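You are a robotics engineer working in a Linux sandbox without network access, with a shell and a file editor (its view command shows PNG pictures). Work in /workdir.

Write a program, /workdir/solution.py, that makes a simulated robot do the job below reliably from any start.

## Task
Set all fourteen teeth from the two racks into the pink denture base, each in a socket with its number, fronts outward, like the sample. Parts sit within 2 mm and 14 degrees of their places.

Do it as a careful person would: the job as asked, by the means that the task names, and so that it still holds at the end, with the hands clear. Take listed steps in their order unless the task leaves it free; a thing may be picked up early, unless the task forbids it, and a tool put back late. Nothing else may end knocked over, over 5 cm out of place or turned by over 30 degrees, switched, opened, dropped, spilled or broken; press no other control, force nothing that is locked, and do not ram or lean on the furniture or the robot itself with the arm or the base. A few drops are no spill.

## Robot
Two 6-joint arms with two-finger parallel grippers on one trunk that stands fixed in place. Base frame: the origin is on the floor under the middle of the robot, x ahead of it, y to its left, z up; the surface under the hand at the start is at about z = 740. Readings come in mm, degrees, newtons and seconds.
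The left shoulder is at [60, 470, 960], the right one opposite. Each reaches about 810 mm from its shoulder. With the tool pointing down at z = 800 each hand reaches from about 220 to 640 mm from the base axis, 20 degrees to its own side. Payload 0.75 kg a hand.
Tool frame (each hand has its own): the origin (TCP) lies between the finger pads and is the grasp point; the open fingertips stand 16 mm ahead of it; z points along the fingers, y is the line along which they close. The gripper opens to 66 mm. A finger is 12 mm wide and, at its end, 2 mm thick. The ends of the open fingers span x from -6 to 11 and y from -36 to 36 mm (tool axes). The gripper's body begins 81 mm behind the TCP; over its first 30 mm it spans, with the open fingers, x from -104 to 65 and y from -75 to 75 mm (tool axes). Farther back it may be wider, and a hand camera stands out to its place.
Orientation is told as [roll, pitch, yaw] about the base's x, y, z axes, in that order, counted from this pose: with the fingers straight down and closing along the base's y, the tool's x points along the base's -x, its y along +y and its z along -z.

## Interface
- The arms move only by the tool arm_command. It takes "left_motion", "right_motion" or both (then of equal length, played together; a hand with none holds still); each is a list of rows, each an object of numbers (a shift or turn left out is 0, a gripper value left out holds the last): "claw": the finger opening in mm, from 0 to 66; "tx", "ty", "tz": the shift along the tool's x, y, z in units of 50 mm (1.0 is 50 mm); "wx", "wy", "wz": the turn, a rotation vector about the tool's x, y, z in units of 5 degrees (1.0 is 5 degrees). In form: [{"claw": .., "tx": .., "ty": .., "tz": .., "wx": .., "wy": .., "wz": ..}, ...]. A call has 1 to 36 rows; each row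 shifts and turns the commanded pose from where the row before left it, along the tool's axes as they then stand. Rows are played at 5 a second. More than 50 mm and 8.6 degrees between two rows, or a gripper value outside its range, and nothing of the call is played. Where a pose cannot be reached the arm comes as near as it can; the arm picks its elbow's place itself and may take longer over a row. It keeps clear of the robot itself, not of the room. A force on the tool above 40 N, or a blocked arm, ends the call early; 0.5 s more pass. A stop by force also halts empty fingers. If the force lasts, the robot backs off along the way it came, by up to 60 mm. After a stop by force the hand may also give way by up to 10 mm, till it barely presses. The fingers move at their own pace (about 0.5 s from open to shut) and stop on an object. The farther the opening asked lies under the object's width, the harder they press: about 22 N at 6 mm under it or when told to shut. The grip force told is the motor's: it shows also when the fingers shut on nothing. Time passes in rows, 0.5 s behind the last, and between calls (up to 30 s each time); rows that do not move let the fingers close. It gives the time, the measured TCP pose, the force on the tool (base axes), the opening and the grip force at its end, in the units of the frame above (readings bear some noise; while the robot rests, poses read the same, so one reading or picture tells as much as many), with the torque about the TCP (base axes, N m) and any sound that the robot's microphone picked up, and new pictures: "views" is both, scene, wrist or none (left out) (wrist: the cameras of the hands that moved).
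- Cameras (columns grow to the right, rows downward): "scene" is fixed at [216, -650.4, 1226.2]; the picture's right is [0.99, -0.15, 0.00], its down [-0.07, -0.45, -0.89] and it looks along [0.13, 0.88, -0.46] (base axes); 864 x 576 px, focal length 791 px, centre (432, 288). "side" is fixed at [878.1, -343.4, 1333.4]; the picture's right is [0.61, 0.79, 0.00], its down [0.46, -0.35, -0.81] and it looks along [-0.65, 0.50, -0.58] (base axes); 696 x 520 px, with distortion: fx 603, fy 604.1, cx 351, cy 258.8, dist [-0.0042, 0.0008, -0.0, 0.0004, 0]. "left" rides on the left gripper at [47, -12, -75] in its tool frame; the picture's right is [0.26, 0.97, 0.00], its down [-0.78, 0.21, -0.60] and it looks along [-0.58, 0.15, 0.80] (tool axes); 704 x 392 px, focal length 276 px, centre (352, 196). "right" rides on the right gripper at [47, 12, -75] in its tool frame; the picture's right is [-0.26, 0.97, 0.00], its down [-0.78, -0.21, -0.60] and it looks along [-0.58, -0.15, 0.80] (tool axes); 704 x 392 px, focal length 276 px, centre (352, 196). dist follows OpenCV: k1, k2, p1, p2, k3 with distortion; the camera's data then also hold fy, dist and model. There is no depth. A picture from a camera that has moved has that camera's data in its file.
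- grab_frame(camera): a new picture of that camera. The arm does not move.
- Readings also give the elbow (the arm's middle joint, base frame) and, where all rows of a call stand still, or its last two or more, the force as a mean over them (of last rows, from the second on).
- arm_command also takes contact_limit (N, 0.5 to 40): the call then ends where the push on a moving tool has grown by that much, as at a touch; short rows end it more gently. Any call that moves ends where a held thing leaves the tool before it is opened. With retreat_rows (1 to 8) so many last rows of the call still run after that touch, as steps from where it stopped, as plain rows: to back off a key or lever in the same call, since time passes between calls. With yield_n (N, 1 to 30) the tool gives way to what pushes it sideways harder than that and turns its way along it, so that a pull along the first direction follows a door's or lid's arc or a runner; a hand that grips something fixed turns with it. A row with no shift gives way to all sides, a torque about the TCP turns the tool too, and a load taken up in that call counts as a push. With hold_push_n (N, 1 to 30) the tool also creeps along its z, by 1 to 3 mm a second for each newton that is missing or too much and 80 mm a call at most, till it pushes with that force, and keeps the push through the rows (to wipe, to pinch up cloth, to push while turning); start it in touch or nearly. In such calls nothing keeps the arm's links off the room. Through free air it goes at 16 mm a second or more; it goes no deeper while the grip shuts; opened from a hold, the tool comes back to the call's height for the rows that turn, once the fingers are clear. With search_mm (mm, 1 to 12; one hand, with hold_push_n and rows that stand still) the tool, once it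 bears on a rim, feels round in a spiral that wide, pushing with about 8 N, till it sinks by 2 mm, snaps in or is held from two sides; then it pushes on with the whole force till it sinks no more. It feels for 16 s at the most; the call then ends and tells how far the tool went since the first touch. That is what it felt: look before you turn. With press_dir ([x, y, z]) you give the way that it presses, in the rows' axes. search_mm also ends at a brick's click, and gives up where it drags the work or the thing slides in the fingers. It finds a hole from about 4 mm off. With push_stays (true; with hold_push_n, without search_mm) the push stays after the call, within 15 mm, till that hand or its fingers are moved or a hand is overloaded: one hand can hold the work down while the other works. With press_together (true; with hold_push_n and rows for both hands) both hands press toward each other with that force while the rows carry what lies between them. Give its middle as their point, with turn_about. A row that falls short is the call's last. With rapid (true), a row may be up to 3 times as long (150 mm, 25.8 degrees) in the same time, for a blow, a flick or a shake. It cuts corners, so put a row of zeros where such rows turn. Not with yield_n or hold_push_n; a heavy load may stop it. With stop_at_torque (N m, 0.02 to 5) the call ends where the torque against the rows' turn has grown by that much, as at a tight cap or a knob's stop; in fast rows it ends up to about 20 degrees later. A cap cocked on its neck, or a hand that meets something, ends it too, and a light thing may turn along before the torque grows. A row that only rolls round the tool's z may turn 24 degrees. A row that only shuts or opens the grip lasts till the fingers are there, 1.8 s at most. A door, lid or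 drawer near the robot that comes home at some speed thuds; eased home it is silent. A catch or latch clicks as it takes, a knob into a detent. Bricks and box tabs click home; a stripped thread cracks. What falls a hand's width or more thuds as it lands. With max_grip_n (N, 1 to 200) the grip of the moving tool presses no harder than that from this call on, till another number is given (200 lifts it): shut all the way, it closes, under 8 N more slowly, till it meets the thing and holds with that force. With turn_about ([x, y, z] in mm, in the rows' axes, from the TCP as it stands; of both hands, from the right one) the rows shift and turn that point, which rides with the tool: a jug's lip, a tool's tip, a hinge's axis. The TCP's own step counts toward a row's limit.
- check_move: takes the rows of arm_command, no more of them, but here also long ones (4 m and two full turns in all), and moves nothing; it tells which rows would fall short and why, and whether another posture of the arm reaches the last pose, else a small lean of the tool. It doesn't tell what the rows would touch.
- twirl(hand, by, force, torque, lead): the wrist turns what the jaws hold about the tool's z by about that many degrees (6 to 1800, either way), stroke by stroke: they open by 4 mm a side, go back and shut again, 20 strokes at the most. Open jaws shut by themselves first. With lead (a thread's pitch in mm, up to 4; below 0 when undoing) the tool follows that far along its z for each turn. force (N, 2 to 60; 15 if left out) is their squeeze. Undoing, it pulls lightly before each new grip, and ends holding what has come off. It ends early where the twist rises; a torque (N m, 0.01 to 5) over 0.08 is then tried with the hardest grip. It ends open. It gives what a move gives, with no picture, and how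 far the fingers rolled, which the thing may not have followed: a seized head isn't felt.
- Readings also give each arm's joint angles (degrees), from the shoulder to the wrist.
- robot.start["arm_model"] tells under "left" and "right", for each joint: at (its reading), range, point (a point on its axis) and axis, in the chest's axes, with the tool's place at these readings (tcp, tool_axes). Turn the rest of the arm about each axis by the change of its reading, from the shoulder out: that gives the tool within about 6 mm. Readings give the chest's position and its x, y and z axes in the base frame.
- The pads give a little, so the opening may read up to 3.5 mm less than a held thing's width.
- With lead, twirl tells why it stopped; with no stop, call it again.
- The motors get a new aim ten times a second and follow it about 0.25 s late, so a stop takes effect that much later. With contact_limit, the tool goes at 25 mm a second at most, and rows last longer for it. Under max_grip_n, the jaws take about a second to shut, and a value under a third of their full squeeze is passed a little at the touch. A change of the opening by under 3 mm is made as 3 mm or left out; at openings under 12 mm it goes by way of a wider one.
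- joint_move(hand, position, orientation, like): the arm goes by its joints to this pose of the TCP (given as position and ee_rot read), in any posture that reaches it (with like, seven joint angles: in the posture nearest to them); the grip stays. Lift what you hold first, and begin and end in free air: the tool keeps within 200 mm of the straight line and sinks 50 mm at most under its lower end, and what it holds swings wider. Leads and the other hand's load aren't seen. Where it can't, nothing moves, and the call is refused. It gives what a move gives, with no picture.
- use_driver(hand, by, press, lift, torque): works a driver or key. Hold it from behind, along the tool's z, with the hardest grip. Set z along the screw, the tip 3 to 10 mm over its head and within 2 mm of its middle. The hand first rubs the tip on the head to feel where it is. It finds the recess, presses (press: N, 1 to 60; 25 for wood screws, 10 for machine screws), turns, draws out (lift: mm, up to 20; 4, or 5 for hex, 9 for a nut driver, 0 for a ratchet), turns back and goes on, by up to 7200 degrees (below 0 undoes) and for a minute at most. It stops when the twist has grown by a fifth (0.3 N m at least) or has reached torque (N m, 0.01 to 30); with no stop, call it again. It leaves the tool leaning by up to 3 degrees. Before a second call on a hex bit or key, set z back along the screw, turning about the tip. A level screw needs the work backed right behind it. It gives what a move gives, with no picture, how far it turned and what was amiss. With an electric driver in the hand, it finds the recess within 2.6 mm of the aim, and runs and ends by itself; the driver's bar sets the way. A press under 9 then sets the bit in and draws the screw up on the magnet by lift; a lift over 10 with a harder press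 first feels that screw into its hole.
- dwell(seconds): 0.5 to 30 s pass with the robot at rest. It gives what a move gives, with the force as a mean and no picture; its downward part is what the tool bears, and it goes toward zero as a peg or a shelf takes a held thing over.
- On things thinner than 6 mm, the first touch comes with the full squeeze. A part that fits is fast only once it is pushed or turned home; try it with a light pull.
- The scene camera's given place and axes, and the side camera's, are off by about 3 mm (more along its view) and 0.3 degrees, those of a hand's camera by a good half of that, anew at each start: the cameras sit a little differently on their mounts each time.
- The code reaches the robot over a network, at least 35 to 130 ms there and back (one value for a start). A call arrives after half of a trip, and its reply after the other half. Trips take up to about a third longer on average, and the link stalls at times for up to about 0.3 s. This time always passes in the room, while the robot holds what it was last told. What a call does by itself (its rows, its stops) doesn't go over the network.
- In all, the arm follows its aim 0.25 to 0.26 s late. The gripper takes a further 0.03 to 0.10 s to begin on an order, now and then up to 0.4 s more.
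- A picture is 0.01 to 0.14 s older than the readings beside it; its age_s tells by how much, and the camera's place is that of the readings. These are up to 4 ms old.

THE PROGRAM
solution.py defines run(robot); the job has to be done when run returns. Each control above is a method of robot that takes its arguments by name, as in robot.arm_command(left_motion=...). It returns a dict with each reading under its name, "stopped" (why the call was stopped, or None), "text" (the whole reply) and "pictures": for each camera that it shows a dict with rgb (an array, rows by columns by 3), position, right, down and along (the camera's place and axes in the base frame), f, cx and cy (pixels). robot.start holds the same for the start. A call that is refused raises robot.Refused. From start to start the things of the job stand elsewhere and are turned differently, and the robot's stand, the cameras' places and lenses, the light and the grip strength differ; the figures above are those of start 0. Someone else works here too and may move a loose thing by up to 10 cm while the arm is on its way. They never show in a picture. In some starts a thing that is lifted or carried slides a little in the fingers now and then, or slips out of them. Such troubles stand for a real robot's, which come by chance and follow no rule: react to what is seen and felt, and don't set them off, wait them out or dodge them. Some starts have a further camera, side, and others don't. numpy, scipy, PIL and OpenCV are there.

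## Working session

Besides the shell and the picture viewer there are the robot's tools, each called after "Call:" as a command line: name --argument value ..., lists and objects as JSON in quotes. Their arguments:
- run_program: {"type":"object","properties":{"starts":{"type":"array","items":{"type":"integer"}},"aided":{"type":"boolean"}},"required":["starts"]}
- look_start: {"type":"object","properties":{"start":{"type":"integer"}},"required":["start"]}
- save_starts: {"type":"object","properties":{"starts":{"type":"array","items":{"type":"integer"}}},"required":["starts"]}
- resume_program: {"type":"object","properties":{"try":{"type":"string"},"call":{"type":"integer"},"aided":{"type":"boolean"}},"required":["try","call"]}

Start 0 reads:
time: 0.0
left_position: [414.2, 302.4, 1064.2]
left_ee_rot: [0.3, 0.5, -0.1]
left_force: [0.2, 0.6, 0.7]
left_torque: [-0.02, 0.0, -0.01]
left_width: 66.0
left_grasp_force: 0.1
left_joint angles: [25.3, 6.7, 0.0, 80.8, 0.0, 93.1, 25.2]
left_elbow: [145.0, 430.0, 1251.0]
right_position: [285.3, -53.3, 1050.2]
right_ee_rot: [-0.7, 0.4, 0.0]
right_force: [0.9, 0.2, 0.1]
right_torque: [0.02, -0.05, 0.02]
right_width: 66.0
right_grasp_force: 0.0
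right_joint angles: [61.6, 24.7, 0.0, 57.1, 0.1, 99.0, 61.5]
right_elbow: [145.1, -312.0, 1208.1]
chest position: [0.1, -0.1, 959.9]
chest axes: [[1.0, -0.0002, 0.0], [0.0002, 1.0, 0.0], [0.0, 0.0, 1.0]]
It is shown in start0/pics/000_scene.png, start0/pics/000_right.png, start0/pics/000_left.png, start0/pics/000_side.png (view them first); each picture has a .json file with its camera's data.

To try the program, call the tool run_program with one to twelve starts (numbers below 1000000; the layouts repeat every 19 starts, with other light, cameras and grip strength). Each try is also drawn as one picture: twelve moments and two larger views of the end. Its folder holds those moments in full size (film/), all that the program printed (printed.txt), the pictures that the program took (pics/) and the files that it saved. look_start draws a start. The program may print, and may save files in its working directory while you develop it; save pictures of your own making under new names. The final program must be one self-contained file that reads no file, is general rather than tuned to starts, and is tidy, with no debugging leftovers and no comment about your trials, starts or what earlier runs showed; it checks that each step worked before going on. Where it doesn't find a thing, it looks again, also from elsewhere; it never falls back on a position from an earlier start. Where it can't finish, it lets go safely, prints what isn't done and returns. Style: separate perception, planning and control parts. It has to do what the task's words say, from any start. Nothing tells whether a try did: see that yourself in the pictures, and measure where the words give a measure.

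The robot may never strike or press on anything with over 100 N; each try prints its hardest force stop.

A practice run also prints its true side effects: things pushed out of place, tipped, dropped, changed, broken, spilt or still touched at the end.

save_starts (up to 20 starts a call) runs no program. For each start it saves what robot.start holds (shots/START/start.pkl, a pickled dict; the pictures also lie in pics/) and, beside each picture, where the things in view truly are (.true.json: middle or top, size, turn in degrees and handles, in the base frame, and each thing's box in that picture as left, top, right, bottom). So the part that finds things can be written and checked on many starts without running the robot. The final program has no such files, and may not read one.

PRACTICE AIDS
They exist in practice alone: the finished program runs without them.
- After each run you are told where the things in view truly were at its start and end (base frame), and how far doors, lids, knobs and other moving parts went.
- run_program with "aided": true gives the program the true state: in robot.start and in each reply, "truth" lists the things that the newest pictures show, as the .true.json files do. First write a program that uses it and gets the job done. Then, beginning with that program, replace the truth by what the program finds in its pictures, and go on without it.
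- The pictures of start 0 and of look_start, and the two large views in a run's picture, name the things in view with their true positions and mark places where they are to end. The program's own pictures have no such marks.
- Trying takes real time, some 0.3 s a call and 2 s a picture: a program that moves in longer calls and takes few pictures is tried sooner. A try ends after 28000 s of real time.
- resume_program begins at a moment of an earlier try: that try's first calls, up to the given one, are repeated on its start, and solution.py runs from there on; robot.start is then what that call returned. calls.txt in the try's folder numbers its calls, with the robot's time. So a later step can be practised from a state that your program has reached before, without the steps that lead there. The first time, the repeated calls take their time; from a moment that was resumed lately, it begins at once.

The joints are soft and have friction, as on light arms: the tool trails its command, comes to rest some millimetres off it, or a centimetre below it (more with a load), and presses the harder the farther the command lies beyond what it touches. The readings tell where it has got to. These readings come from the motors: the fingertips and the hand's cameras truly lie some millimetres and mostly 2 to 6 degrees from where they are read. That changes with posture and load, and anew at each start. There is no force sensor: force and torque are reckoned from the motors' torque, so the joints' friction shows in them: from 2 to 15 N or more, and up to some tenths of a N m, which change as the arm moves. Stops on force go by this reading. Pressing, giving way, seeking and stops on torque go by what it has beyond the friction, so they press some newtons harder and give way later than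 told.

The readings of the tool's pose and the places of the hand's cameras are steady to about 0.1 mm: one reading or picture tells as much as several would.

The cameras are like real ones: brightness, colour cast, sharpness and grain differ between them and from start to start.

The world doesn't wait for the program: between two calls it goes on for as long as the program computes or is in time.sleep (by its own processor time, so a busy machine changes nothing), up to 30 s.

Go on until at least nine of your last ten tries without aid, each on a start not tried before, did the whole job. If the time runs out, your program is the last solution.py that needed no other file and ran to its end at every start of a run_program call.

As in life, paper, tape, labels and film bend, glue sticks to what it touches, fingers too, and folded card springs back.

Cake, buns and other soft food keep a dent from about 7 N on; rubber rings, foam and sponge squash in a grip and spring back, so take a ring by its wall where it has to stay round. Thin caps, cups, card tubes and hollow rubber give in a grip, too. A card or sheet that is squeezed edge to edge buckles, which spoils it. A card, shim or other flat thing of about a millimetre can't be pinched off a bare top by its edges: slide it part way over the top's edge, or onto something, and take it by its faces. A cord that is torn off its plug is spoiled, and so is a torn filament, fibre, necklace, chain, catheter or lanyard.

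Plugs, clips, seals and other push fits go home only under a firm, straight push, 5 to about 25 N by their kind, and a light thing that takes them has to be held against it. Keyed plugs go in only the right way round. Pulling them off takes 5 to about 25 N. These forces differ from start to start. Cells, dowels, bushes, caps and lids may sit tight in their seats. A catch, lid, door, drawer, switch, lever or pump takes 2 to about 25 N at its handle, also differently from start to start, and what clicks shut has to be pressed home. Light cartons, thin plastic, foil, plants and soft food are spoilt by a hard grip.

```bash
cd /workdir; ls -laR . | head -50; nproc; free -g; python3 -c "import numpy, scipy, cv2, PIL; print(numpy.__version__, scipy.__version__, cv2.__version__, PIL.__version__)"; python3 --version; pip list 2>/dev/null
```

```text
.:
total 16
drwxr-xr-x  4 agent agent 4096 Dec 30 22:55 .
drwxr-xr-x 22 root  root  4096 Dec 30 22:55 ..
drwxr-xr-x  2 agent agent 4096 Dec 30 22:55 pics
drwxr-xr-x  3 agent agent 4096 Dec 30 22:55 start0

./pics:
total 8
drwxr-xr-x 2 agent agent 4096 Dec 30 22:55 .
drwxr-xr-x 4 agent agent 4096 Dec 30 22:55 ..

./start0:
total 12
drwxr-xr-x 3 agent agent 4096 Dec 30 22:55 .
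drwxr-xr-x 4 agent agent 4096 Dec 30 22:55 ..
drwxr-xr-x 2 agent agent 4096 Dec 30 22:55 pics

./start0/pics:
total 1860
drwxr-xr-x 2 agent agent   4096 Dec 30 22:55 .
drwxr-xr-x 3 agent agent   4096 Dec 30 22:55 ..
-rw-r--r-- 1 agent agent    195 Jan  1  1970 000_left.json
-rw-r--r-- 1 agent agent 311759 Jan  1  1970 000_left.png
-rw-r--r-- 1 agent agent    197 Jan  1  1970 000_right.json
-rw-r--r-- 1 agent agent 325724 Jan  1  1970 000_right.png
-rw-r--r-- 1 agent agent    195 Jan  1  1970 000_scene.json
-rw-r--r-- 1 agent agent 736415 Jan  1  1970 000_scene.png
-rw-r--r-- 1 agent agent    270 Jan  1  1970 000_side.json
-rw-r--r-- 1 agent agent 499050 Jan  1  1970 000_side.png
2
               total        used        free      shared  buff/cache   available
Mem:               3           0           3           0           0           3
Swap:              0           0           0
2.3.5 1.16.1 4.12.0 12.3.0
Python 3.13.15
```

View /workdir/start0/pics/000_scene.png

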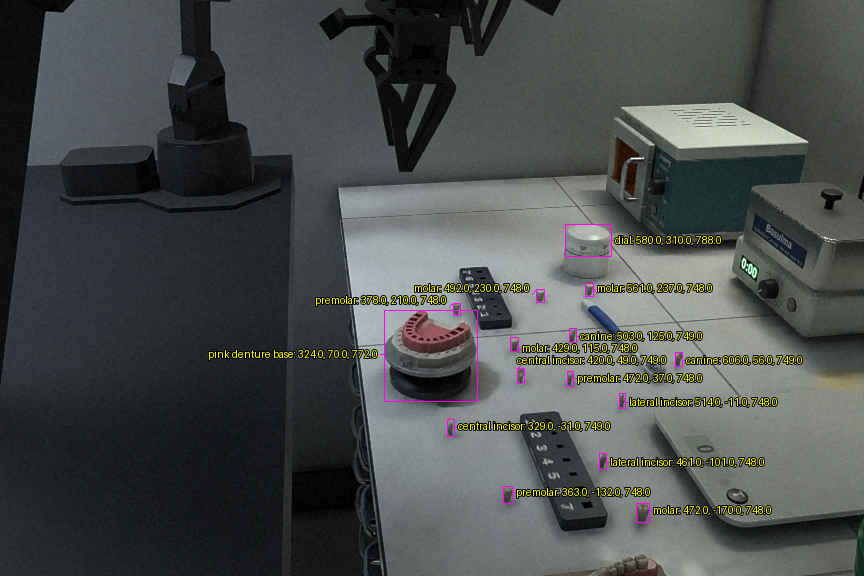

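View /workdir/start0/pics/000_right.png

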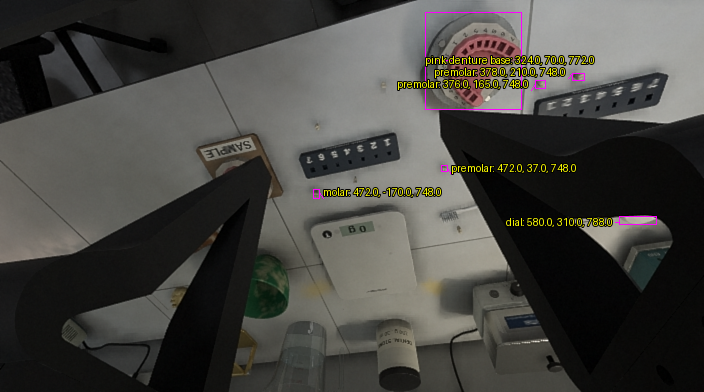

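View /workdir/start0/pics/000_left.png

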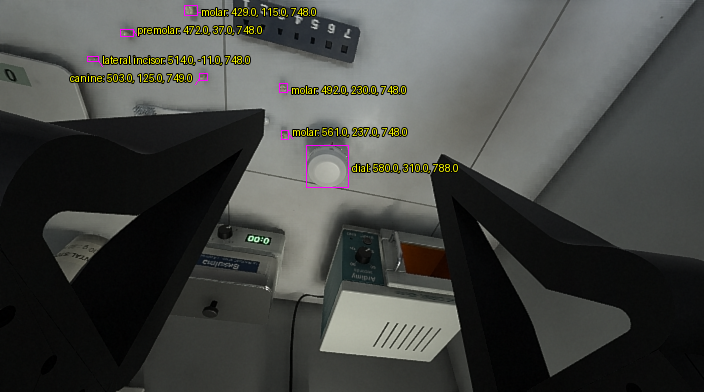

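View /workdir/start0/pics/000_side.png

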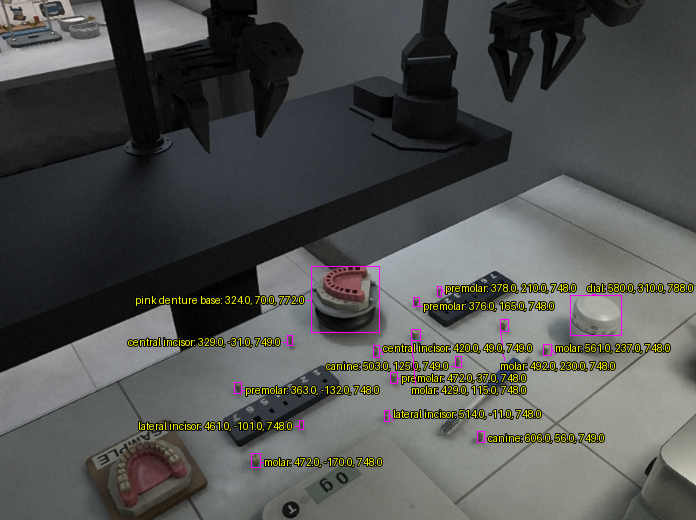

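Call:
save_starts --starts '[0,1,2,3,4,5,6,7,8,9,10,11,12,13,14,15,16,17,18]'

```text
shots/0: start.pkl, pics/000_scene.true.json, pics/000_right.true.json, pics/000_left.true.json, pics/000_side.true.json
shots/1: start.pkl, pics/000_scene.true.json, pics/000_right.true.json, pics/000_left.true.json, pics/000_side.true.json
shots/2: start.pkl, pics/000_scene.true.json, pics/000_right.true.json, pics/000_left.true.json, pics/000_side.true.json
shots/3: start.pkl, pics/000_scene.true.json, pics/000_right.true.json, pics/000_left.true.json, pics/000_side.true.json
shots/4: start.pkl, pics/000_scene.true.json, pics/000_right.true.json, pics/000_left.true.json, pics/000_side.true.json
shots/5: start.pkl, pics/000_scene.true.json, pics/000_right.true.json, pics/000_left.true.json, pics/000_side.true.json
shots/6: start.pkl, pics/000_scene.true.json, pics/000_right.true.json, pics/000_left.true.json, pics/000_side.true.json
shots/7: start.pkl, pics/000_scene.true.json, pics/000_right.true.json, pics/000_left.true.json, pics/000_side.true.json
shots/8: start.pkl, pics/000_scene.true.json, pics/000_right.true.json, pics/000_left.true.json, pics/000_side.true.json
shots/9: start.pkl, pics/000_scene.true.json, pics/000_right.true.json, pics/000_left.true.json, pics/000_side.true.json
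shots/10: start.pkl, pics/000_scene.true.json, pics/000_right.true.json, pics/000_left.true.json, pics/000_side.true.json
shots/11: start.pkl, pics/000_scene.true.json, pics/000_right.true.json, pics/000_left.true.json, pics/000_side.true.json
shots/12: start.pkl, pics/000_scene.true.json, pics/000_right.true.json, pics/000_left.true.json, pics/000_side.true.json
shots/13: start.pkl, pics/000_scene.true.json, pics/000_right.true.json, pics/000_left.true.json, pics/000_side.true.json
shots/14: start.pkl, pics/000_scene.true.json, pics/000_right.true.json, pics/000_left.true.json, pics/000_side.true.json
shots/15: start.pkl, pics/000_scene.true.json, pics/000_right.true.json, pics/000_left.true.json, pics/000_side.true.json
shots/16: start.pkl, pics/000_scene.true.json, pics/000_right.true.json, pics/000_left.true.json, pics/000_side.true.json
shots/17: start.pkl, pics/000_scene.true.json, pics/000_right.true.json, pics/000_left.true.json, pics/000_side.true.json
shots/18: start.pkl, pics/000_scene.true.json, pics/000_right.true.json, pics/000_left.true.json, pics/000_side.true.json
```

```bash
cd /workdir; cat start0/pics/*.json; ls -R shots | head -40
```

```text
{"position": [368.2, 288.7, 1140.0], "right": [-0.2546, 0.9671, 0.0071], "down": [0.7815, 0.2014, 0.5906], "along": [0.5697, 0.156, -0.8069], "f": 276.2, "cx": 352.0, "cy": 196.0, "age_s": 0.027}{"position": [239.2, -39.8, 1126.2], "right": [0.2545, 0.9669, -0.0133], "down": [0.7806, -0.1973, 0.593], "along": [0.5708, -0.1612, -0.8051], "f": 276.2, "cx": 352.0, "cy": 196.0, "age_s": 0.022}{"position": [216.0, -650.4, 1226.2], "right": [0.9887, -0.15, 0.0], "down": [-0.0689, -0.4544, -0.8881], "along": [0.1332, 0.8781, -0.4596], "f": 791.3, "cx": 432.0, "cy": 288.0, "age_s": 0.039}{"position": [878.1, -343.4, 1333.4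], "right": [0.609, 0.7932, 0.0], "down": [0.4616, -0.3544, -0.8132], "along": [-0.645, 0.4953, -0.5819], "f": 603.0, "cx": 351.0, "cy": 258.8, "fy": 604.1, "dist": [-0.0042, 0.0008, -0.0, 0.0004, 0], "model": "radial", "age_s": 0.033}shots:
0
1
10
11
12
13
14
15
16
17
18
2
3
4
5
6
7
8
9

shots/0:
pics
start.pkl

shots/0/pics:
000_left.json
000_left.png
000_left.true.json
000_right.json
000_right.png
000_right.true.json
000_scene.json
000_scene.png
000_scene.true.json
000_side.json
000_side.png
000_side.true.json

shots/1:
```

```bash
cd /workdir; cat shots/0/pics/000_scene.true.json; echo; cat shots/0/pics/000_right.true.json; echo; python3 -c "
import pickle
d=pickle.load(open('shots/0/start.pkl','rb'))
for k,v in d.items():
    if k=='pictures':
        for c,p in v.items(): print(c,{a:(b.shape if hasattr(b,'shape') else b) for a,b in p.items()})
    else: print(k,repr(v))
"
```

```text
{"time_s": 0.0, "things": [{"name": "pink denture base", "centre": [324.0, 70.0, 772.0], "size": [100.0, 100.0, 64.0], "yaw": -43.0, "tilt": 0, "foot_top_z": [740.0, 804.0], "box": [384, 310, 477, 401]}, {"name": "central incisor", "centre": [329.0, -31.0, 749.0], "size": [7.0, 6.0, 17.0], "yaw": 78.0, "tilt": 0, "foot_top_z": [740.0, 757.0], "box": [447, 419, 454, 436]}, {"name": "lateral incisor", "centre": [514.0, -11.0, 748.0], "size": [5.0, 6.0, 16.0], "yaw": -126.0, "tilt": 0, "foot_top_z": [740.0, 756.0], "box": [619, 393, 625, 408]}, {"name": "canine", "centre": [606.0, 56.0, 749.0], "size": [7.0, 7.0, 18.0], "yaw": 53.0, "tilt": 0, "foot_top_z": [740.0, 758.0], "box": [675, 352, 682, 366]}, {"name": "premolar", "centre": [378.0, 210.0, 748.0], "size": [6.0, 8.0, 16.0], "yaw": 68.0, "tilt": 0, "foot_top_z": [740.0, 756.0], "box": [453, 303, 460, 315]}, {"name": "premolar", "centre":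 [376.0, 165.0, 748.0], "size": [6.0, 8.0, 16.0], "yaw": 129.0, "tilt": 0, "foot_top_z": [740.0, 756.0]}, {"name": "molar", "centre": [492.0, 230.0, 748.0], "size": [9.0, 10.0, 15.0], "yaw": -69.0, "tilt": 0, "foot_top_z": [740.0, 755.0], "box": [536, 289, 544, 302]}, {"name": "molar", "centre": [561.0, 237.0, 748.0], "size": [9.0, 10.0, 15.0], "yaw": 3.0, "tilt": 0, "foot_top_z": [740.0, 755.0], "box": [585, 283, 593, 296]}, {"name": "central incisor", "centre": [420.0, 49.0, 749.0], "size": [7.0, 6.0, 17.0], "yaw": -174.0, "tilt": 0, "foot_top_z": [740.0, 757.0], "box": [517, 368, 524, 383]}, {"name": "lateral incisor", "centre": [461.0, -101.0, 748.0], "size": [5.0, 6.0, 16.0], "yaw": 70.0, "tilt": 0, "foot_top_z": [740.0, 756.0], "box": [599, 453, 606, 469]}, {"name": "canine", "centre": [503.0, 125.0, 749.0], "size": [7.0, 7.0, 18.0], "yaw": 90.0, "tilt": 0, "foot_top_z": [740.0, 758.0], "box": [569, 328, 576, 342]}, {"name": "premolar", "centre": [363.0, -132.0, 748.0], "size": [6.0, 8.0, 16.0], "yaw": -72.0, "tilt": 0, "foot_top_z": [740.0, 756.0], "box": [503, 486, 512, 503]}, {"name": "premolar", "centre": [472.0, 37.0, 748.0], "size": [6.0, 8.0, 16.0], "yaw": -15.0, "tilt": 0, "foot_top_z": [740.0, 756.0], "box": [567, 371, 573, 386]}, {"name": "molar", "centre": [429.0, 115.0, 748.0], "size": [9.0, 10.0, 15.0], "yaw": 7.0, "tilt": 0, "foot_top_z": [740.0, 755.0], "box": [510, 337, 518, 351]}, {"name": "molar", "centre": [472.0, -170.0, 748.0], "size": [9.0, 10.0, 15.0], "yaw": -104.0, "tilt": 0, "foot_top_z": [740.0, 755.0], "box": [636, 503, 649, 522]}, {"name": "dial", "centre": [580.0, 310.0, 788.0], "moves": "turns", "axis": [0.0, 0.0, -1.0], "pivot": [580.0, 310.0, 779.0], "now": 0.0, "shut_open": [0.0, 355.0], "box": [565, 224, 611, 256]}]}
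{"time_s": 0.0, "things": [{"name": "pink denture base", "centre": [324.0, 70.0, 772.0], "size": [100.0, 100.0, 64.0], "yaw": -43.0, "tilt": 0, "foot_top_z": [740.0, 804.0], "box": [425, 12, 521, 109]}, {"name": "central incisor", "centre": [329.0, -31.0, 749.0], "size": [7.0, 6.0, 17.0], "yaw": 78.0, "tilt": 0, "foot_top_z": [740.0, 757.0]}, {"name": "lateral incisor", "centre": [514.0, -11.0, 748.0], "size": [5.0, 6.0, 16.0], "yaw": -126.0, "tilt": 0, "foot_top_z": [740.0, 756.0]}, {"name": "canine", "centre": [606.0, 56.0, 749.0], "size": [7.0, 7.0, 18.0], "yaw": 53.0, "tilt": 0, "foot_top_z": [740.0, 758.0]}, {"name": "premolar", "centre": [378.0, 210.0, 748.0], "size": [6.0, 8.0, 16.0], "yaw": 68.0, "tilt": 0, "foot_top_z": [740.0, 756.0], "box": [572, 73, 584, 80]}, {"name": "premolar", "centre": [376.0, 165.0, 748.0], "size": [6.0, 8.0, 16.0], "yaw": 129.0, "tilt": 0, "foot_top_z": [740.0, 756.0], "box": [535, 80, 545, 88]}, {"name": "molar", "centre": [492.0, 230.0, 748.0], "size": [9.0, 10.0, 15.0], "yaw": -69.0, "tilt": 0, "foot_top_z": [740.0, 755.0]}, {"name": "molar", "centre": [561.0, 237.0, 748.0], "size": [9.0, 10.0, 15.0], "yaw": 3.0, "tilt": 0, "foot_top_z": [740.0, 755.0]}, {"name": "central incisor", "centre": [420.0, 49.0, 749.0], "size": [7.0, 6.0, 17.0], "yaw": -174.0, "tilt": 0, "foot_top_z": [740.0, 757.0]}, {"name": "lateral incisor", "centre": [461.0, -101.0, 748.0], "size": [5.0, 6.0, 16.0], "yaw": 70.0, "tilt": 0, "foot_top_z": [740.0, 756.0]}, {"name": "canine", "centre": [503.0, 125.0, 749.0], "size": [7.0, 7.0, 18.0], "yaw": 90.0, "tilt": 0, "foot_top_z": [740.0, 758.0]}, {"name": "premolar", "centre": [363.0, -132.0, 748.0], "size": [6.0, 8.0, 16.0], "yaw": -72.0, "tilt": 0, "foot_top_z": [740.0, 756.0]}, {"name": "premolar", "centre": [472.0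, 37.0, 748.0], "size": [6.0, 8.0, 16.0], "yaw": -15.0, "tilt": 0, "foot_top_z": [740.0, 756.0], "box": [441, 165, 447, 171]}, {"name": "molar", "centre": [429.0, 115.0, 748.0], "size": [9.0, 10.0, 15.0], "yaw": 7.0, "tilt": 0, "foot_top_z": [740.0, 755.0]}, {"name": "molar", "centre": [472.0, -170.0, 748.0], "size": [9.0, 10.0, 15.0], "yaw": -104.0, "tilt": 0, "foot_top_z": [740.0, 755.0], "box": [313, 189, 319, 198]}, {"name": "dial", "centre": [580.0, 310.0, 788.0], "moves": "turns", "axis": [0.0, 0.0, -1.0], "pivot": [580.0, 310.0, 779.0], "now": 0.0, "shut_open": [0.0, 355.0], "box": [619, 216, 656, 224]}]}
stopped None
text 'time: 0.0\nleft_position: [414.2, 302.4, 1064.2]\nleft_ee_rot: [0.3, 0.5, -0.1]\nleft_force: [0.2, 0.6, 0.7]\nleft_torque: [-0.02, 0.0, -0.01]\nleft_width: 66.0\nleft_grasp_force: 0.1\nleft_joint angles: [25.3, 6.7, 0.0, 80.8, 0.0, 93.1, 25.2]\nleft_elbow: [145.0, 430.0, 1251.0]\nright_position: [285.3, -53.3, 1050.2]\nright_ee_rot: [-0.7, 0.4, 0.0]\nright_force: [0.9, 0.2, 0.1]\nright_torque: [0.02, -0.05, 0.02]\nright_width: 66.0\nright_grasp_force: 0.0\nright_joint angles: [61.6, 24.7, 0.0, 57.1, 0.1, 99.0, 61.5]\nright_elbow: [145.1, -312.0, 1208.1]\nchest position: [0.1, -0.1, 959.9]\nchest axes: [[1.0, -0.0002, 0.0], [0.0002, 1.0, 0.0], [0.0, 0.0, 1.0]]'
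time 0.0
left_position [414.2, 302.4, 1064.2]
left_ee_rot [0.3, 0.5, -0.1]
left_force [0.2, 0.6, 0.7]
left_torque [-0.02, 0.0, -0.01]
left_width 66.0
left_grasp_force 0.1
left_joint angles [25.3, 6.7, 0.0, 80.8, 0.0, 93.1, 25.2]
left_elbow [145.0, 430.0, 1251.0]
right_position [285.3, -53.3, 1050.2]
right_ee_rot [-0.7, 0.4, 0.0]
right_force [0.9, 0.2, 0.1]
right_torque [0.02, -0.05, 0.02]
right_width 66.0
right_grasp_force 0.0
right_joint angles [61.6, 24.7, 0.0, 57.1, 0.1, 99.0, 61.5]
right_elbow [145.1, -312.0, 1208.1]
chest position [0.1, -0.1, 959.9]
chest axes [[1.0, -0.0002, 0.0], [0.0002, 1.0, 0.0], [0.0, 0.0, 1.0]]
scene {'position': (3,), 'right': (3,), 'down': (3,), 'along': (3,), 'f': 791.3, 'cx': 432.0, 'cy': 288.0, 'age_s': 0.039, 'rgb': (576, 864, 3)}
right {'position': (3,), 'right': (3,), 'down': (3,), 'along': (3,), 'f': 276.2, 'cx': 352.0, 'cy': 196.0, 'age_s': 0.022, 'rgb': (392, 704, 3)}
left {'position': (3,), 'right': (3,), 'down': (3,), 'along': (3,), 'f': 276.2, 'cx': 352.0, 'cy': 196.0, 'age_s': 0.027, 'rgb': (392, 704, 3)}
side {'position': (3,), 'right': (3,), 'down': (3,), 'along': (3,), 'f': 603.0, 'cx': 351.0, 'cy': 258.8, 'fy': 604.1, 'dist': (5,), 'model': 'radial', 'age_s': 0.033, 'rgb': (520, 696, 3)}
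arm_model {'left': {'at': [25.32, 6.71, 0.0, 80.79, -0.01, 93.09, 25.17], 'range': [[-175.0, 175.0], [-104.0, 70.0], [0.0, 0.0], [2.0, 178.0], [-175.0, 175.0], [-105.0, 126.0], [-175.0, 175.0]], 'point': [[60.0, 470.0, -48.0], [60.0, 470.0, 0.0], [60.0, 470.0, 0.0], [145.1, 429.7, 291.0], [325.8, 344.3, 299.7], [416.1, 301.5, 304.1], [415.1, 302.0, 199.3]], 'axis': [[0.0, 0.0, -1.0], [0.4277, 0.9039, 0.0], [0.0, 0.0, 0.0], [0.4277, 0.9039, 0.0], [-0.9031, 0.4273, -0.0436], [0.4277, 0.9039, 0.0001], [0.0093, -0.0045, 0.9999]], 'slides': [False, False, False, False, False, False, False], 'tcp': [414.3, 302.4, 104.3], 'tool_axes': [[-1.0, 0.0017, 0.0085], [0.0018, 1.0, 0.0045], [-0.0085, 0.0045, -1.0]]}, 'right': {'at': [61.59, 24.72, 0.0, 57.13, 0.07, 98.98, 61.51], 'range': [[-175.0, 175.0], [-104.0, 70.0], [0.0, 0.0], [2.0, 178.0], [-175.0, 175.0], [-105.0, 126.0], [-175.0, 175.0]], 'point': [[60.0, -470.0, -48.1], [60.0, -470.0, 0.0], [60.0, -470.0, 0.0], [145.4, -312.1, 247.6], [239.6, -137.9, 275.9], [286.7, -50.8, 290.1], [285.9, -52.1, 185.4]], 'axis': [[0.0, 0.0, 1.0], [-0.8796, 0.4757, 0.0], [0.0, 0.0, 0.0], [-0.8796, 0.4757, 0.0], [0.4709, 0.8707, 0.1418], [-0.8797, 0.4756, 0.0011], [-0.0079, -0.0122, -0.9999]], 'slides': [False, False, False, False, False, False, False], 'tcp': [285.2, -53.3, 90.4], 'tool_axes': [[-1.0, -0.0007, 0.0071], [-0.0008, 0.9999, -0.0121], [-0.0071, -0.0122, -0.9999]]}}
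```

View /workdir/shots/0/pics/000_scene.png

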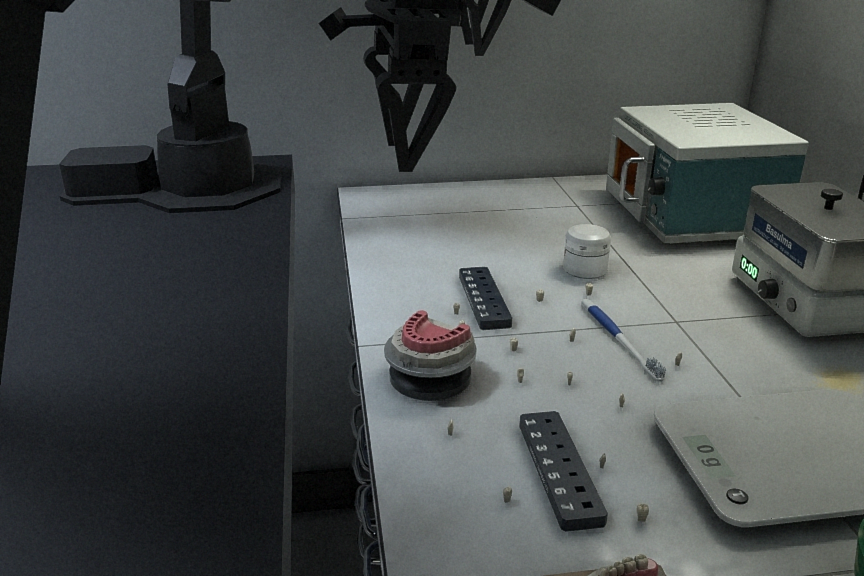

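```bash
cd /workdir; mkdir -p dev out; cat > dev/summ.py <<'E'
import json,glob,pickle
for s in range(19):
    th={}
    d=pickle.load(open(f'shots/{s}/start.pkl','rb'))
    best=max((json.load(open(f)) for f in glob.glob(f'shots/{s}/pics/*.true.json')),key=lambda j:len(j['things']))
    print('START',s,list(d['pictures']),d['left_position'],d['right_position'],d['chest position'],d['pictures']['scene']['position'],d['pictures']['scene']['f'],d['pictures']['right']['f'])
    for t in best['things']:
        print('   ',t['name'],t['centre'],t.get('yaw'),t.get('tilt'),t.get('foot_top_z'),t.get('size'))
E
python3 dev/summ.py | head -150
python3 -c "
from PIL import Image
for k in range(0,19,6):
    ims=[Image.open(f'shots/{s}/pics/000_scene.png') for s in range(k,min(k+6,19))]
    W=Image.new('RGB',(864*2,576*3))
    for i,im in enumerate(ims): W.paste(im,((i%2)*864,(i//2)*576))
    W.save(f'out/m{k}.png')
"
```

```text
START 0 ['scene', 'right', 'left', 'side'] [414.2, 302.4, 1064.2] [285.3, -53.3, 1050.2] [0.1, -0.1, 959.9] [ 216.  -650.4 1226.2] 791.3 276.2
    pink denture base [324.0, 70.0, 772.0] -43.0 0 [740.0, 804.0] [100.0, 100.0, 64.0]
    central incisor [329.0, -31.0, 749.0] 78.0 0 [740.0, 757.0] [7.0, 6.0, 17.0]
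    lateral incisor [514.0, -11.0, 748.0] -126.0 0 [740.0, 756.0] [5.0, 6.0, 16.0]
    canine [606.0, 56.0, 749.0] 53.0 0 [740.0, 758.0] [7.0, 7.0, 18.0]
    premolar [378.0, 210.0, 748.0] 68.0 0 [740.0, 756.0] [6.0, 8.0, 16.0]
    premolar [376.0, 165.0, 748.0] 129.0 0 [740.0, 756.0] [6.0, 8.0, 16.0]
    molar [492.0, 230.0, 748.0] -69.0 0 [740.0, 755.0] [9.0, 10.0, 15.0]
    molar [561.0, 237.0, 748.0] 3.0 0 [740.0, 755.0] [9.0, 10.0, 15.0]
    central incisor [420.0, 49.0, 749.0] -174.0 0 [740.0, 757.0] [7.0, 6.0, 17.0]
    lateral incisor [461.0, -101.0, 748.0] 70.0 0 [740.0, 756.0] [5.0, 6.0, 16.0]
    canine [503.0, 125.0, 749.0] 90.0 0 [740.0, 758.0] [7.0, 7.0, 18.0]
    premolar [363.0, -132.0, 748.0] -72.0 0 [740.0, 756.0] [6.0, 8.0, 16.0]
    premolar [472.0, 37.0, 748.0] -15.0 0 [740.0, 756.0] [6.0, 8.0, 16.0]
    molar [429.0, 115.0, 748.0] 7.0 0 [740.0, 755.0] [9.0, 10.0, 15.0]
    molar [472.0, -170.0, 748.0] -104.0 0 [740.0, 755.0] [9.0, 10.0, 15.0]
    dial [580.0, 310.0, 788.0] None None None None
START 1 ['scene', 'right', 'left', 'side'] [401.3, 287.0, 1053.8] [344.5, -81.2, 1010.1] [-0.1, -0.0, 960.2] [ 596.8 -487.5 1536.5] 791.3 276.2
    pink denture base [449.0, 97.0, 772.0] 93.0 0 [740.0, 804.0] [100.0, 100.0, 64.0]
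    central incisor [503.0, 1.0, 749.0] -63.0 0 [740.0, 757.0] [7.0, 6.0, 17.0]
    lateral incisor [294.0, -49.0, 748.0] 110.0 0 [740.0, 756.0] [5.0, 6.0, 16.0]
    canine [612.0, 247.0, 749.0] -93.0 0 [740.0, 758.0] [7.0, 7.0, 18.0]
    premolar [309.0, 98.0, 748.0] -107.0 0 [740.0, 756.0] [6.0, 8.0, 16.0]
    molar [320.0, 22.0, 748.0] -15.0 0 [740.0, 755.0] [9.0, 10.0, 15.0]
    molar [353.0, 158.0, 748.0] -86.0 0 [740.0, 755.0] [9.0, 10.0, 15.0]
    central incisor [294.0, -197.0, 749.0] -66.0 0 [740.0, 757.0] [7.0, 6.0, 17.0]
    lateral incisor [488.0, -162.0, 748.0] 36.0 0 [740.0, 756.0] [5.0, 6.0, 16.0]
    canine [461.0, -103.0, 749.0] 124.0 0 [740.0, 758.0] [7.0, 7.0, 18.0]
    premolar [471.0, -80.0, 748.0] -87.0 0 [740.0, 756.0] [6.0, 8.0, 16.0]
    premolar [493.0, 206.0, 748.0] 95.0 0 [740.0, 756.0] [6.0, 8.0, 16.0]
    molar [478.0, -5.0, 748.0] 84.0 0 [740.0, 755.0] [9.0, 10.0, 15.0]
    molar [338.0, -76.0, 748.0] -26.0 0 [740.0, 755.0] [9.0, 10.0, 15.0]
    tooth rack [420.0, -100.0, 746.0] -90.0 0 [740.0, 753.0] [150.0, 40.0, 13.0]
    tooth rack [420.0, 240.0, 746.0] -90.0 0 [740.0, 753.0] [150.0, 40.0, 13.0]
START 2 ['scene', 'right', 'left', 'side'] [313.1, 165.5, 1060.4] [348.0, -64.3, 1016.1] [0.0, 0.0, 959.9] [ 820.5 -623.  1122.4] 736.2 276.2
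    pink denture base [373.0, 63.0, 772.0] 85.0 0 [740.0, 804.0] [100.0, 100.0, 64.0]
    central incisor [569.0, -6.0, 749.0] -122.0 0 [740.0, 757.0] [7.0, 6.0, 17.0]
    lateral incisor [537.0, -239.0, 748.0] -174.0 0 [740.0, 756.0] [5.0, 6.0, 16.0]
    canine [404.0, -88.0, 749.0] 1.0 0 [740.0, 758.0] [7.0, 7.0, 18.0]
    premolar [543.0, 308.0, 748.0] -156.0 0 [740.0, 756.0] [6.0, 8.0, 16.0]
    premolar [412.0, 263.0, 748.0] -16.0 0 [740.0, 756.0] [6.0, 8.0, 16.0]
    molar [405.0, 225.0, 748.0] 145.0 0 [740.0, 755.0] [9.0, 10.0, 15.0]
    molar [568.0, 208.0, 748.0] -151.0 0 [740.0, 755.0] [9.0, 10.0, 15.0]
    central incisor [551.0, -99.0, 749.0] 3.0 0 [740.0, 757.0] [7.0, 6.0, 17.0]
    lateral incisor [512.0, 22.0, 748.0] -11.0 0 [740.0, 756.0] [5.0, 6.0, 16.0]
    canine [408.0, -186.0, 749.0] 154.0 0 [740.0, 758.0] [7.0, 7.0, 18.0]
    premolar [354.0, -160.0, 748.0] 110.0 0 [740.0, 756.0] [6.0, 8.0, 16.0]
    premolar [487.0, 43.0, 748.0] -128.0 0 [740.0, 756.0] [6.0, 8.0, 16.0]
    molar [459.0, 34.0, 748.0] -76.0 0 [740.0, 755.0] [9.0, 10.0, 15.0]
    molar [489.0, 94.0, 748.0] 167.0 0 [740.0, 755.0] [9.0, 10.0, 15.0]
    tooth rack [470.0, -150.0, 746.0] -90.0 0 [740.0, 753.0] [150.0, 40.0, 13.0]
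START 3 ['scene', 'right', 'left', 'side'] [404.9, 364.7, 1040.8] [350.4, -48.2, 974.5] [-0.0, -0.1, 960.0] [ 792.9 -633.  1165.3] 733.7 276.2
    pink denture base [540.0, 349.0, 772.0] -10.0 0 [740.0, 804.0] [100.0, 100.0, 64.0]
    central incisor [566.0, 49.0, 749.0] -85.0 0 [740.0, 757.0] [7.0, 6.0, 17.0]
    lateral incisor [490.0, -71.0, 748.0] -172.0 0 [740.0, 756.0] [5.0, 6.0, 16.0]
    canine [520.0, -66.0, 749.0] 108.0 0 [740.0, 758.0] [7.0, 7.0, 18.0]
    premolar [379.0, -40.0, 748.0] 43.0 0 [740.0, 756.0] [6.0, 8.0, 16.0]
    premolar [451.0, -15.0, 748.0] -19.0 0 [740.0, 756.0] [6.0, 8.0, 16.0]
    molar [576.0, 233.0, 748.0] -116.0 0 [740.0, 755.0] [9.0, 10.0, 15.0]
    molar [458.0, 263.0, 748.0] -158.0 0 [740.0, 755.0] [9.0, 10.0, 15.0]
    central incisor [414.0, 122.0, 749.0] -140.0 0 [740.0, 757.0] [7.0, 6.0, 17.0]
    lateral incisor [484.0, -135.0, 748.0] 163.0 0 [740.0, 756.0] [5.0, 6.0, 16.0]
    canine [383.0, -251.0, 749.0] 12.0 0 [740.0, 758.0] [7.0, 7.0, 18.0]
    premolar [594.0, 29.0, 748.0] -110.0 0 [740.0, 756.0] [6.0, 8.0, 16.0]
    premolar [619.0, 59.0, 748.0] -24.0 0 [740.0, 756.0] [6.0, 8.0, 16.0]
    molar [437.0, -41.0, 748.0] -15.0 0 [740.0, 755.0] [9.0, 10.0, 15.0]
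    molar [536.0, -130.0, 744.0] -179.0 81 [738.0, 749.0] [9.0, 10.0, 15.0]
    tooth rack [562.0, -163.0, 746.0] -96.0 0 [740.0, 753.0] [150.0, 40.0, 13.0]
START 4 ['scene', 'right', 'left', 'side'] [399.2, 352.7, 1062.0] [347.9, -62.5, 972.7] [0.0, 0.1, 960.0] [  82.9 -702.7 1176.9] 791.3 276.2
    pink denture base [476.0, 6.0, 772.0] -78.0 0 [740.0, 804.0] [100.0, 100.0, 64.0]
    central incisor [326.0, -26.0, 749.0] -57.0 0 [740.0, 757.0] [7.0, 6.0, 17.0]
    lateral incisor [508.0, 127.0, 748.0] 122.0 0 [740.0, 756.0] [5.0, 6.0, 16.0]
    canine [434.0, 336.0, 749.0] 81.0 0 [740.0, 758.0] [7.0, 7.0, 18.0]
    premolar [543.0, 92.0, 748.0] -128.0 0 [740.0, 756.0] [6.0, 8.0, 16.0]
    premolar [343.0, 162.0, 748.0] -14.0 0 [740.0, 756.0] [6.0, 8.0, 16.0]
    molar [370.0, 161.0, 748.0] 80.0 0 [740.0, 755.0] [9.0, 10.0, 15.0]
    molar [569.0, 370.0, 748.0] -150.0 0 [740.0, 755.0] [9.0, 10.0, 15.0]
    central incisor [369.0, -153.0, 749.0] -134.0 0 [740.0, 757.0] [7.0, 6.0, 17.0]
    lateral incisor [373.0, 12.0, 748.0] 41.0 0 [740.0, 756.0] [5.0, 6.0, 16.0]
    canine [409.0, 98.0, 749.0] -135.0 0 [740.0, 758.0] [7.0, 7.0, 18.0]
    premolar [536.0, 143.0, 748.0] 34.0 0 [740.0, 756.0] [6.0, 8.0, 16.0]
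    premolar [363.0, 67.0, 748.0] 70.0 0 [740.0, 756.0] [6.0, 8.0, 16.0]
    molar [556.0, -218.0, 748.0] 3.0 0 [740.0, 755.0] [9.0, 10.0, 15.0]
    molar [380.0, -94.0, 748.0] -147.0 0 [740.0, 755.0] [9.0, 10.0, 15.0]
    tooth rack [470.0, -150.0, 746.0] -90.0 0 [740.0, 753.0] [150.0, 40.0, 13.0]
START 5 ['scene', 'right', 'left', 'side'] [261.3, 126.4, 1101.0] [277.3, -82.9, 1068.0] [0.0, 0.0, 960.2] [ 285.4 -794.5 1089.6] 777.8 276.2
    pink denture base [444.0, -2.0, 772.0] 91.0 0 [740.0, 804.0] [100.0, 100.0, 64.0]
    central incisor [543.0, 77.0, 749.0] -44.0 0 [740.0, 757.0] [7.0, 6.0, 17.0]
    lateral incisor [566.0, -3.0, 748.0] 94.0 0 [740.0, 756.0] [5.0, 6.0, 16.0]
    canine [397.0, 202.0, 749.0] 173.0 0 [740.0, 758.0] [7.0, 7.0, 18.0]
    premolar [524.0, 1.0, 748.0] -101.0 0 [740.0, 756.0] [6.0, 8.0, 16.0]
    premolar [579.0, 243.0, 748.0] 178.0 0 [740.0, 756.0] [6.0, 8.0, 16.0]
    molar [515.0, 174.0, 748.0] 66.0 0 [740.0, 755.0] [9.0, 10.0, 15.0]
    molar [510.0, 75.0, 748.0] 165.0 0 [740.0, 755.0] [9.0, 10.0, 15.0]
    central incisor [519.0, -158.0, 749.0] 140.0 0 [740.0, 757.0] [7.0, 6.0, 17.0]
    lateral incisor [397.0, 106.0, 748.0] -134.0 0 [740.0, 756.0] [5.0, 6.0, 16.0]
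    canine [416.0, 158.0, 749.0] -110.0 0 [740.0, 758.0] [7.0, 7.0, 18.0]
    premolar [332.0, -219.0, 748.0] -129.0 0 [740.0, 756.0] [6.0, 8.0, 16.0]
    premolar [355.0, -124.0, 748.0] -149.0 0 [740.0, 756.0] [6.0, 8.0, 16.0]
    molar [536.0, -246.0, 748.0] 114.0 0 [740.0, 755.0] [9.0, 10.0, 15.0]
    molar [611.0, -52.0, 748.0] -123.0 0 [740.0, 755.0] [9.0, 10.0, 15.0]
    tooth rack [470.0, -150.0, 746.0] -90.0 0 [740.0, 753.0] [150.0, 40.0, 13.0]
START 6 ['scene', 'right', 'left', 'side'] [394.3, 233.4, 997.9] [336.2, -109.5, 975.4] [0.1, -0.1, 959.9] [ 301.6 -749.6 1122. ] 791.3 276.2
    pink denture base [323.0, 62.0, 772.0] -40.0 0 [740.0, 804.0] [100.0, 100.0, 64.0]
    central incisor [498.0, 257.0, 749.0] -63.0 0 [740.0, 757.0] [7.0, 6.0, 17.0]
    lateral incisor [464.0, 359.0, 748.0] 103.0 0 [740.0, 756.0] [5.0, 6.0, 16.0]
    canine [472.0, 227.0, 749.0] 104.0 0 [740.0, 758.0] [7.0, 7.0, 18.0]
    premolar [497.0, 59.0, 748.0] -56.0 0 [740.0, 756.0] [6.0, 8.0, 16.0]
    premolar [313.0, 180.0, 748.0] 174.0 0 [740.0, 756.0] [6.0, 8.0, 16.0]
    molar [455.0, 3.0, 748.0] 130.0 0 [740.0, 755.0] [9.0, 10.0, 15.0]
    molar [354.0, 359.0, 748.0] -65.0 0 [740.0, 755.0] [9.0, 10.0, 15.0]
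    central incisor [360.0, 191.0, 749.0] -35.0 0 [740.0, 757.0] [7.0, 6.0, 17.0]
    lateral incisor [491.0, -199.0, 748.0] -130.0 0 [740.0, 756.0] [5.0, 6.0, 16.0]
    canine [555.0, -12.0, 749.0] 106.0 0 [740.0, 758.0] [7.0, 7.0, 18.0]
    premolar [505.0, -70.0, 748.0] 71.0 0 [740.0, 756.0] [6.0, 8.0, 16.0]
    premolar [425.0, 87.0, 748.0] 64.0 0 [740.0, 756.0] [6.0, 8.0, 16.0]
    molar [470.0, 61.0, 748.0] -103.0 0 [740.0, 755.0] [9.0, 10.0, 15.0]
    molar [421.0, 37.0, 748.0] 49.0 0 [740.0, 755.0] [9.0, 10.0, 15.0]
    tooth rack [420.0, -100.0, 746.0] -90.0 0 [740.0, 753.0] [150.0, 40.0, 13.0]
START 7 ['scene', 'right', 'left', 'side'] [330.2, 256.8, 1041.3] [341.2, -95.1, 996.2] [0.0, 0.1, 959.9] [ 776.5 -364.7 1470.5] 772.4 276.2
    pink denture base [387.0, 53.0, 772.0] 8.0 0 [740.0, 804.0] [100.0, 100.0, 64.0]
    central incisor [375.0, 200.0, 749.0] 111.0 0 [740.0, 757.0] [7.0, 6.0, 17.0]
    lateral incisor [504.0, 112.0, 748.0] 15.0 0 [740.0, 756.0] [5.0, 6.0, 16.0]
    canine [467.0, 349.0, 749.0] -27.0 0 [740.0, 758.0] [7.0, 7.0, 18.0]
    premolar [366.0, -74.0, 748.0] 87.0 0 [740.0, 756.0] [6.0, 8.0, 16.0]
    premolar [392.0, 343.0, 748.0] 2.0 0 [740.0, 756.0] [6.0, 8.0, 16.0]
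    molar [414.0, 139.0, 748.0] 127.0 0 [740.0, 755.0] [9.0, 10.0, 15.0]
    molar [626.0, 210.0, 748.0] 123.0 0 [740.0, 755.0] [9.0, 10.0, 15.0]
    central incisor [365.0, -165.0, 749.0] -136.0 0 [740.0, 757.0] [7.0, 6.0, 17.0]
    lateral incisor [356.0, -118.0, 748.0] -109.0 0 [740.0, 756.0] [5.0, 6.0, 16.0]
    canine [316.0, -117.0, 749.0] -94.0 0 [740.0, 758.0] [7.0, 7.0, 18.0]
    premolar [471.0, -127.0, 748.0] 48.0 0 [740.0, 756.0] [6.0, 8.0, 16.0]
    premolar [491.0, -63.0, 748.0] -67.0 0 [740.0, 756.0] [6.0, 8.0, 16.0]
    molar [279.0, 24.0, 748.0] 159.0 0 [740.0, 755.0] [9.0, 10.0, 15.0]
    molar [490.0, 73.0, 748.0] 136.0 0 [740.0, 755.0] [9.0, 10.0, 15.0]
    tooth rack [420.0, -100.0, 746.0] -90.0 0 [740.0, 753.0] [150.0, 40.0, 13.0]
START 8 ['scene', 'right', 'left', 'side'] [374.7, 187.1, 1022.6] [339.6, -99.0, 1011.5] [0.1, 0.2, 960.0] [ 770.8 -462.7 1355.5] 737.8 276.2
    pink denture base [471.0, 20.0, 772.0] 177.0 0 [740.0, 804.0] [100.0, 100.0, 64.0]
    central incisor [303.0, 146.0, 749.0] -75.0 0 [740.0, 757.0] [7.0, 6.0, 17.0]
    lateral incisor [459.0, 261.0, 748.0] -104.0 0 [740.0, 756.0] [5.0, 6.0, 16.0]
    canine [304.0, -137.0, 749.0] -166.0 0 [740.0, 758.0] [7.0, 7.0, 18.0]
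    premolar [291.0, 10.0, 748.0] 138.0 0 [740.0, 756.0] [6.0, 8.0, 16.0]
    premolar [348.0, 151.0, 748.0] 69.0 0 [740.0, 756.0] [6.0, 8.0, 16.0]
    molar [407.0, 101.0, 748.0] 161.0 0 [740.0, 755.0] [9.0, 10.0, 15.0]
    molar [342.0, -10.0, 748.0] -6.0 0 [740.0, 755.0] [9.0, 10.0, 15.0]
    central incisor [461.0, -183.0, 749.0] 21.0 0 [740.0, 757.0] [7.0, 6.0, 17.0]
    lateral incisor [519.0, 141.0, 748.0] 138.0 0 [740.0, 756.0] [5.0, 6.0, 16.0]
    canine [486.0, -204.0, 749.0] -89.0 0 [740.0, 758.0] [7.0, 7.0, 18.0]
    premolar [351.0, 43.0, 748.0] -64.0 0 [740.0, 756.0] [6.0, 8.0, 16.0]
    premolar [309.0, -45.0, 748.0] 135.0 0 [740.0, 756.0] [6.0, 8.0, 16.0]Traceback (most recent call last):
  File "/workdir/dev/summ.py", line 8, in <module>
    print('   ',t['name'],t['centre'],t.get('yaw'),t.get('tilt'),t.get('foot_top_z'),t.get('size'))
    ~~~~~^^^^^^^^^^^^^^^^^^^^^^^^^^^^^^^^^^^^^^^^^^^^^^^^^^^^^^^^^^^^^^^^^^^^^^^^^^^^^^^^^^^^^^^^^^
BrokenPipeError: [Errno 32] Broken pipe
```

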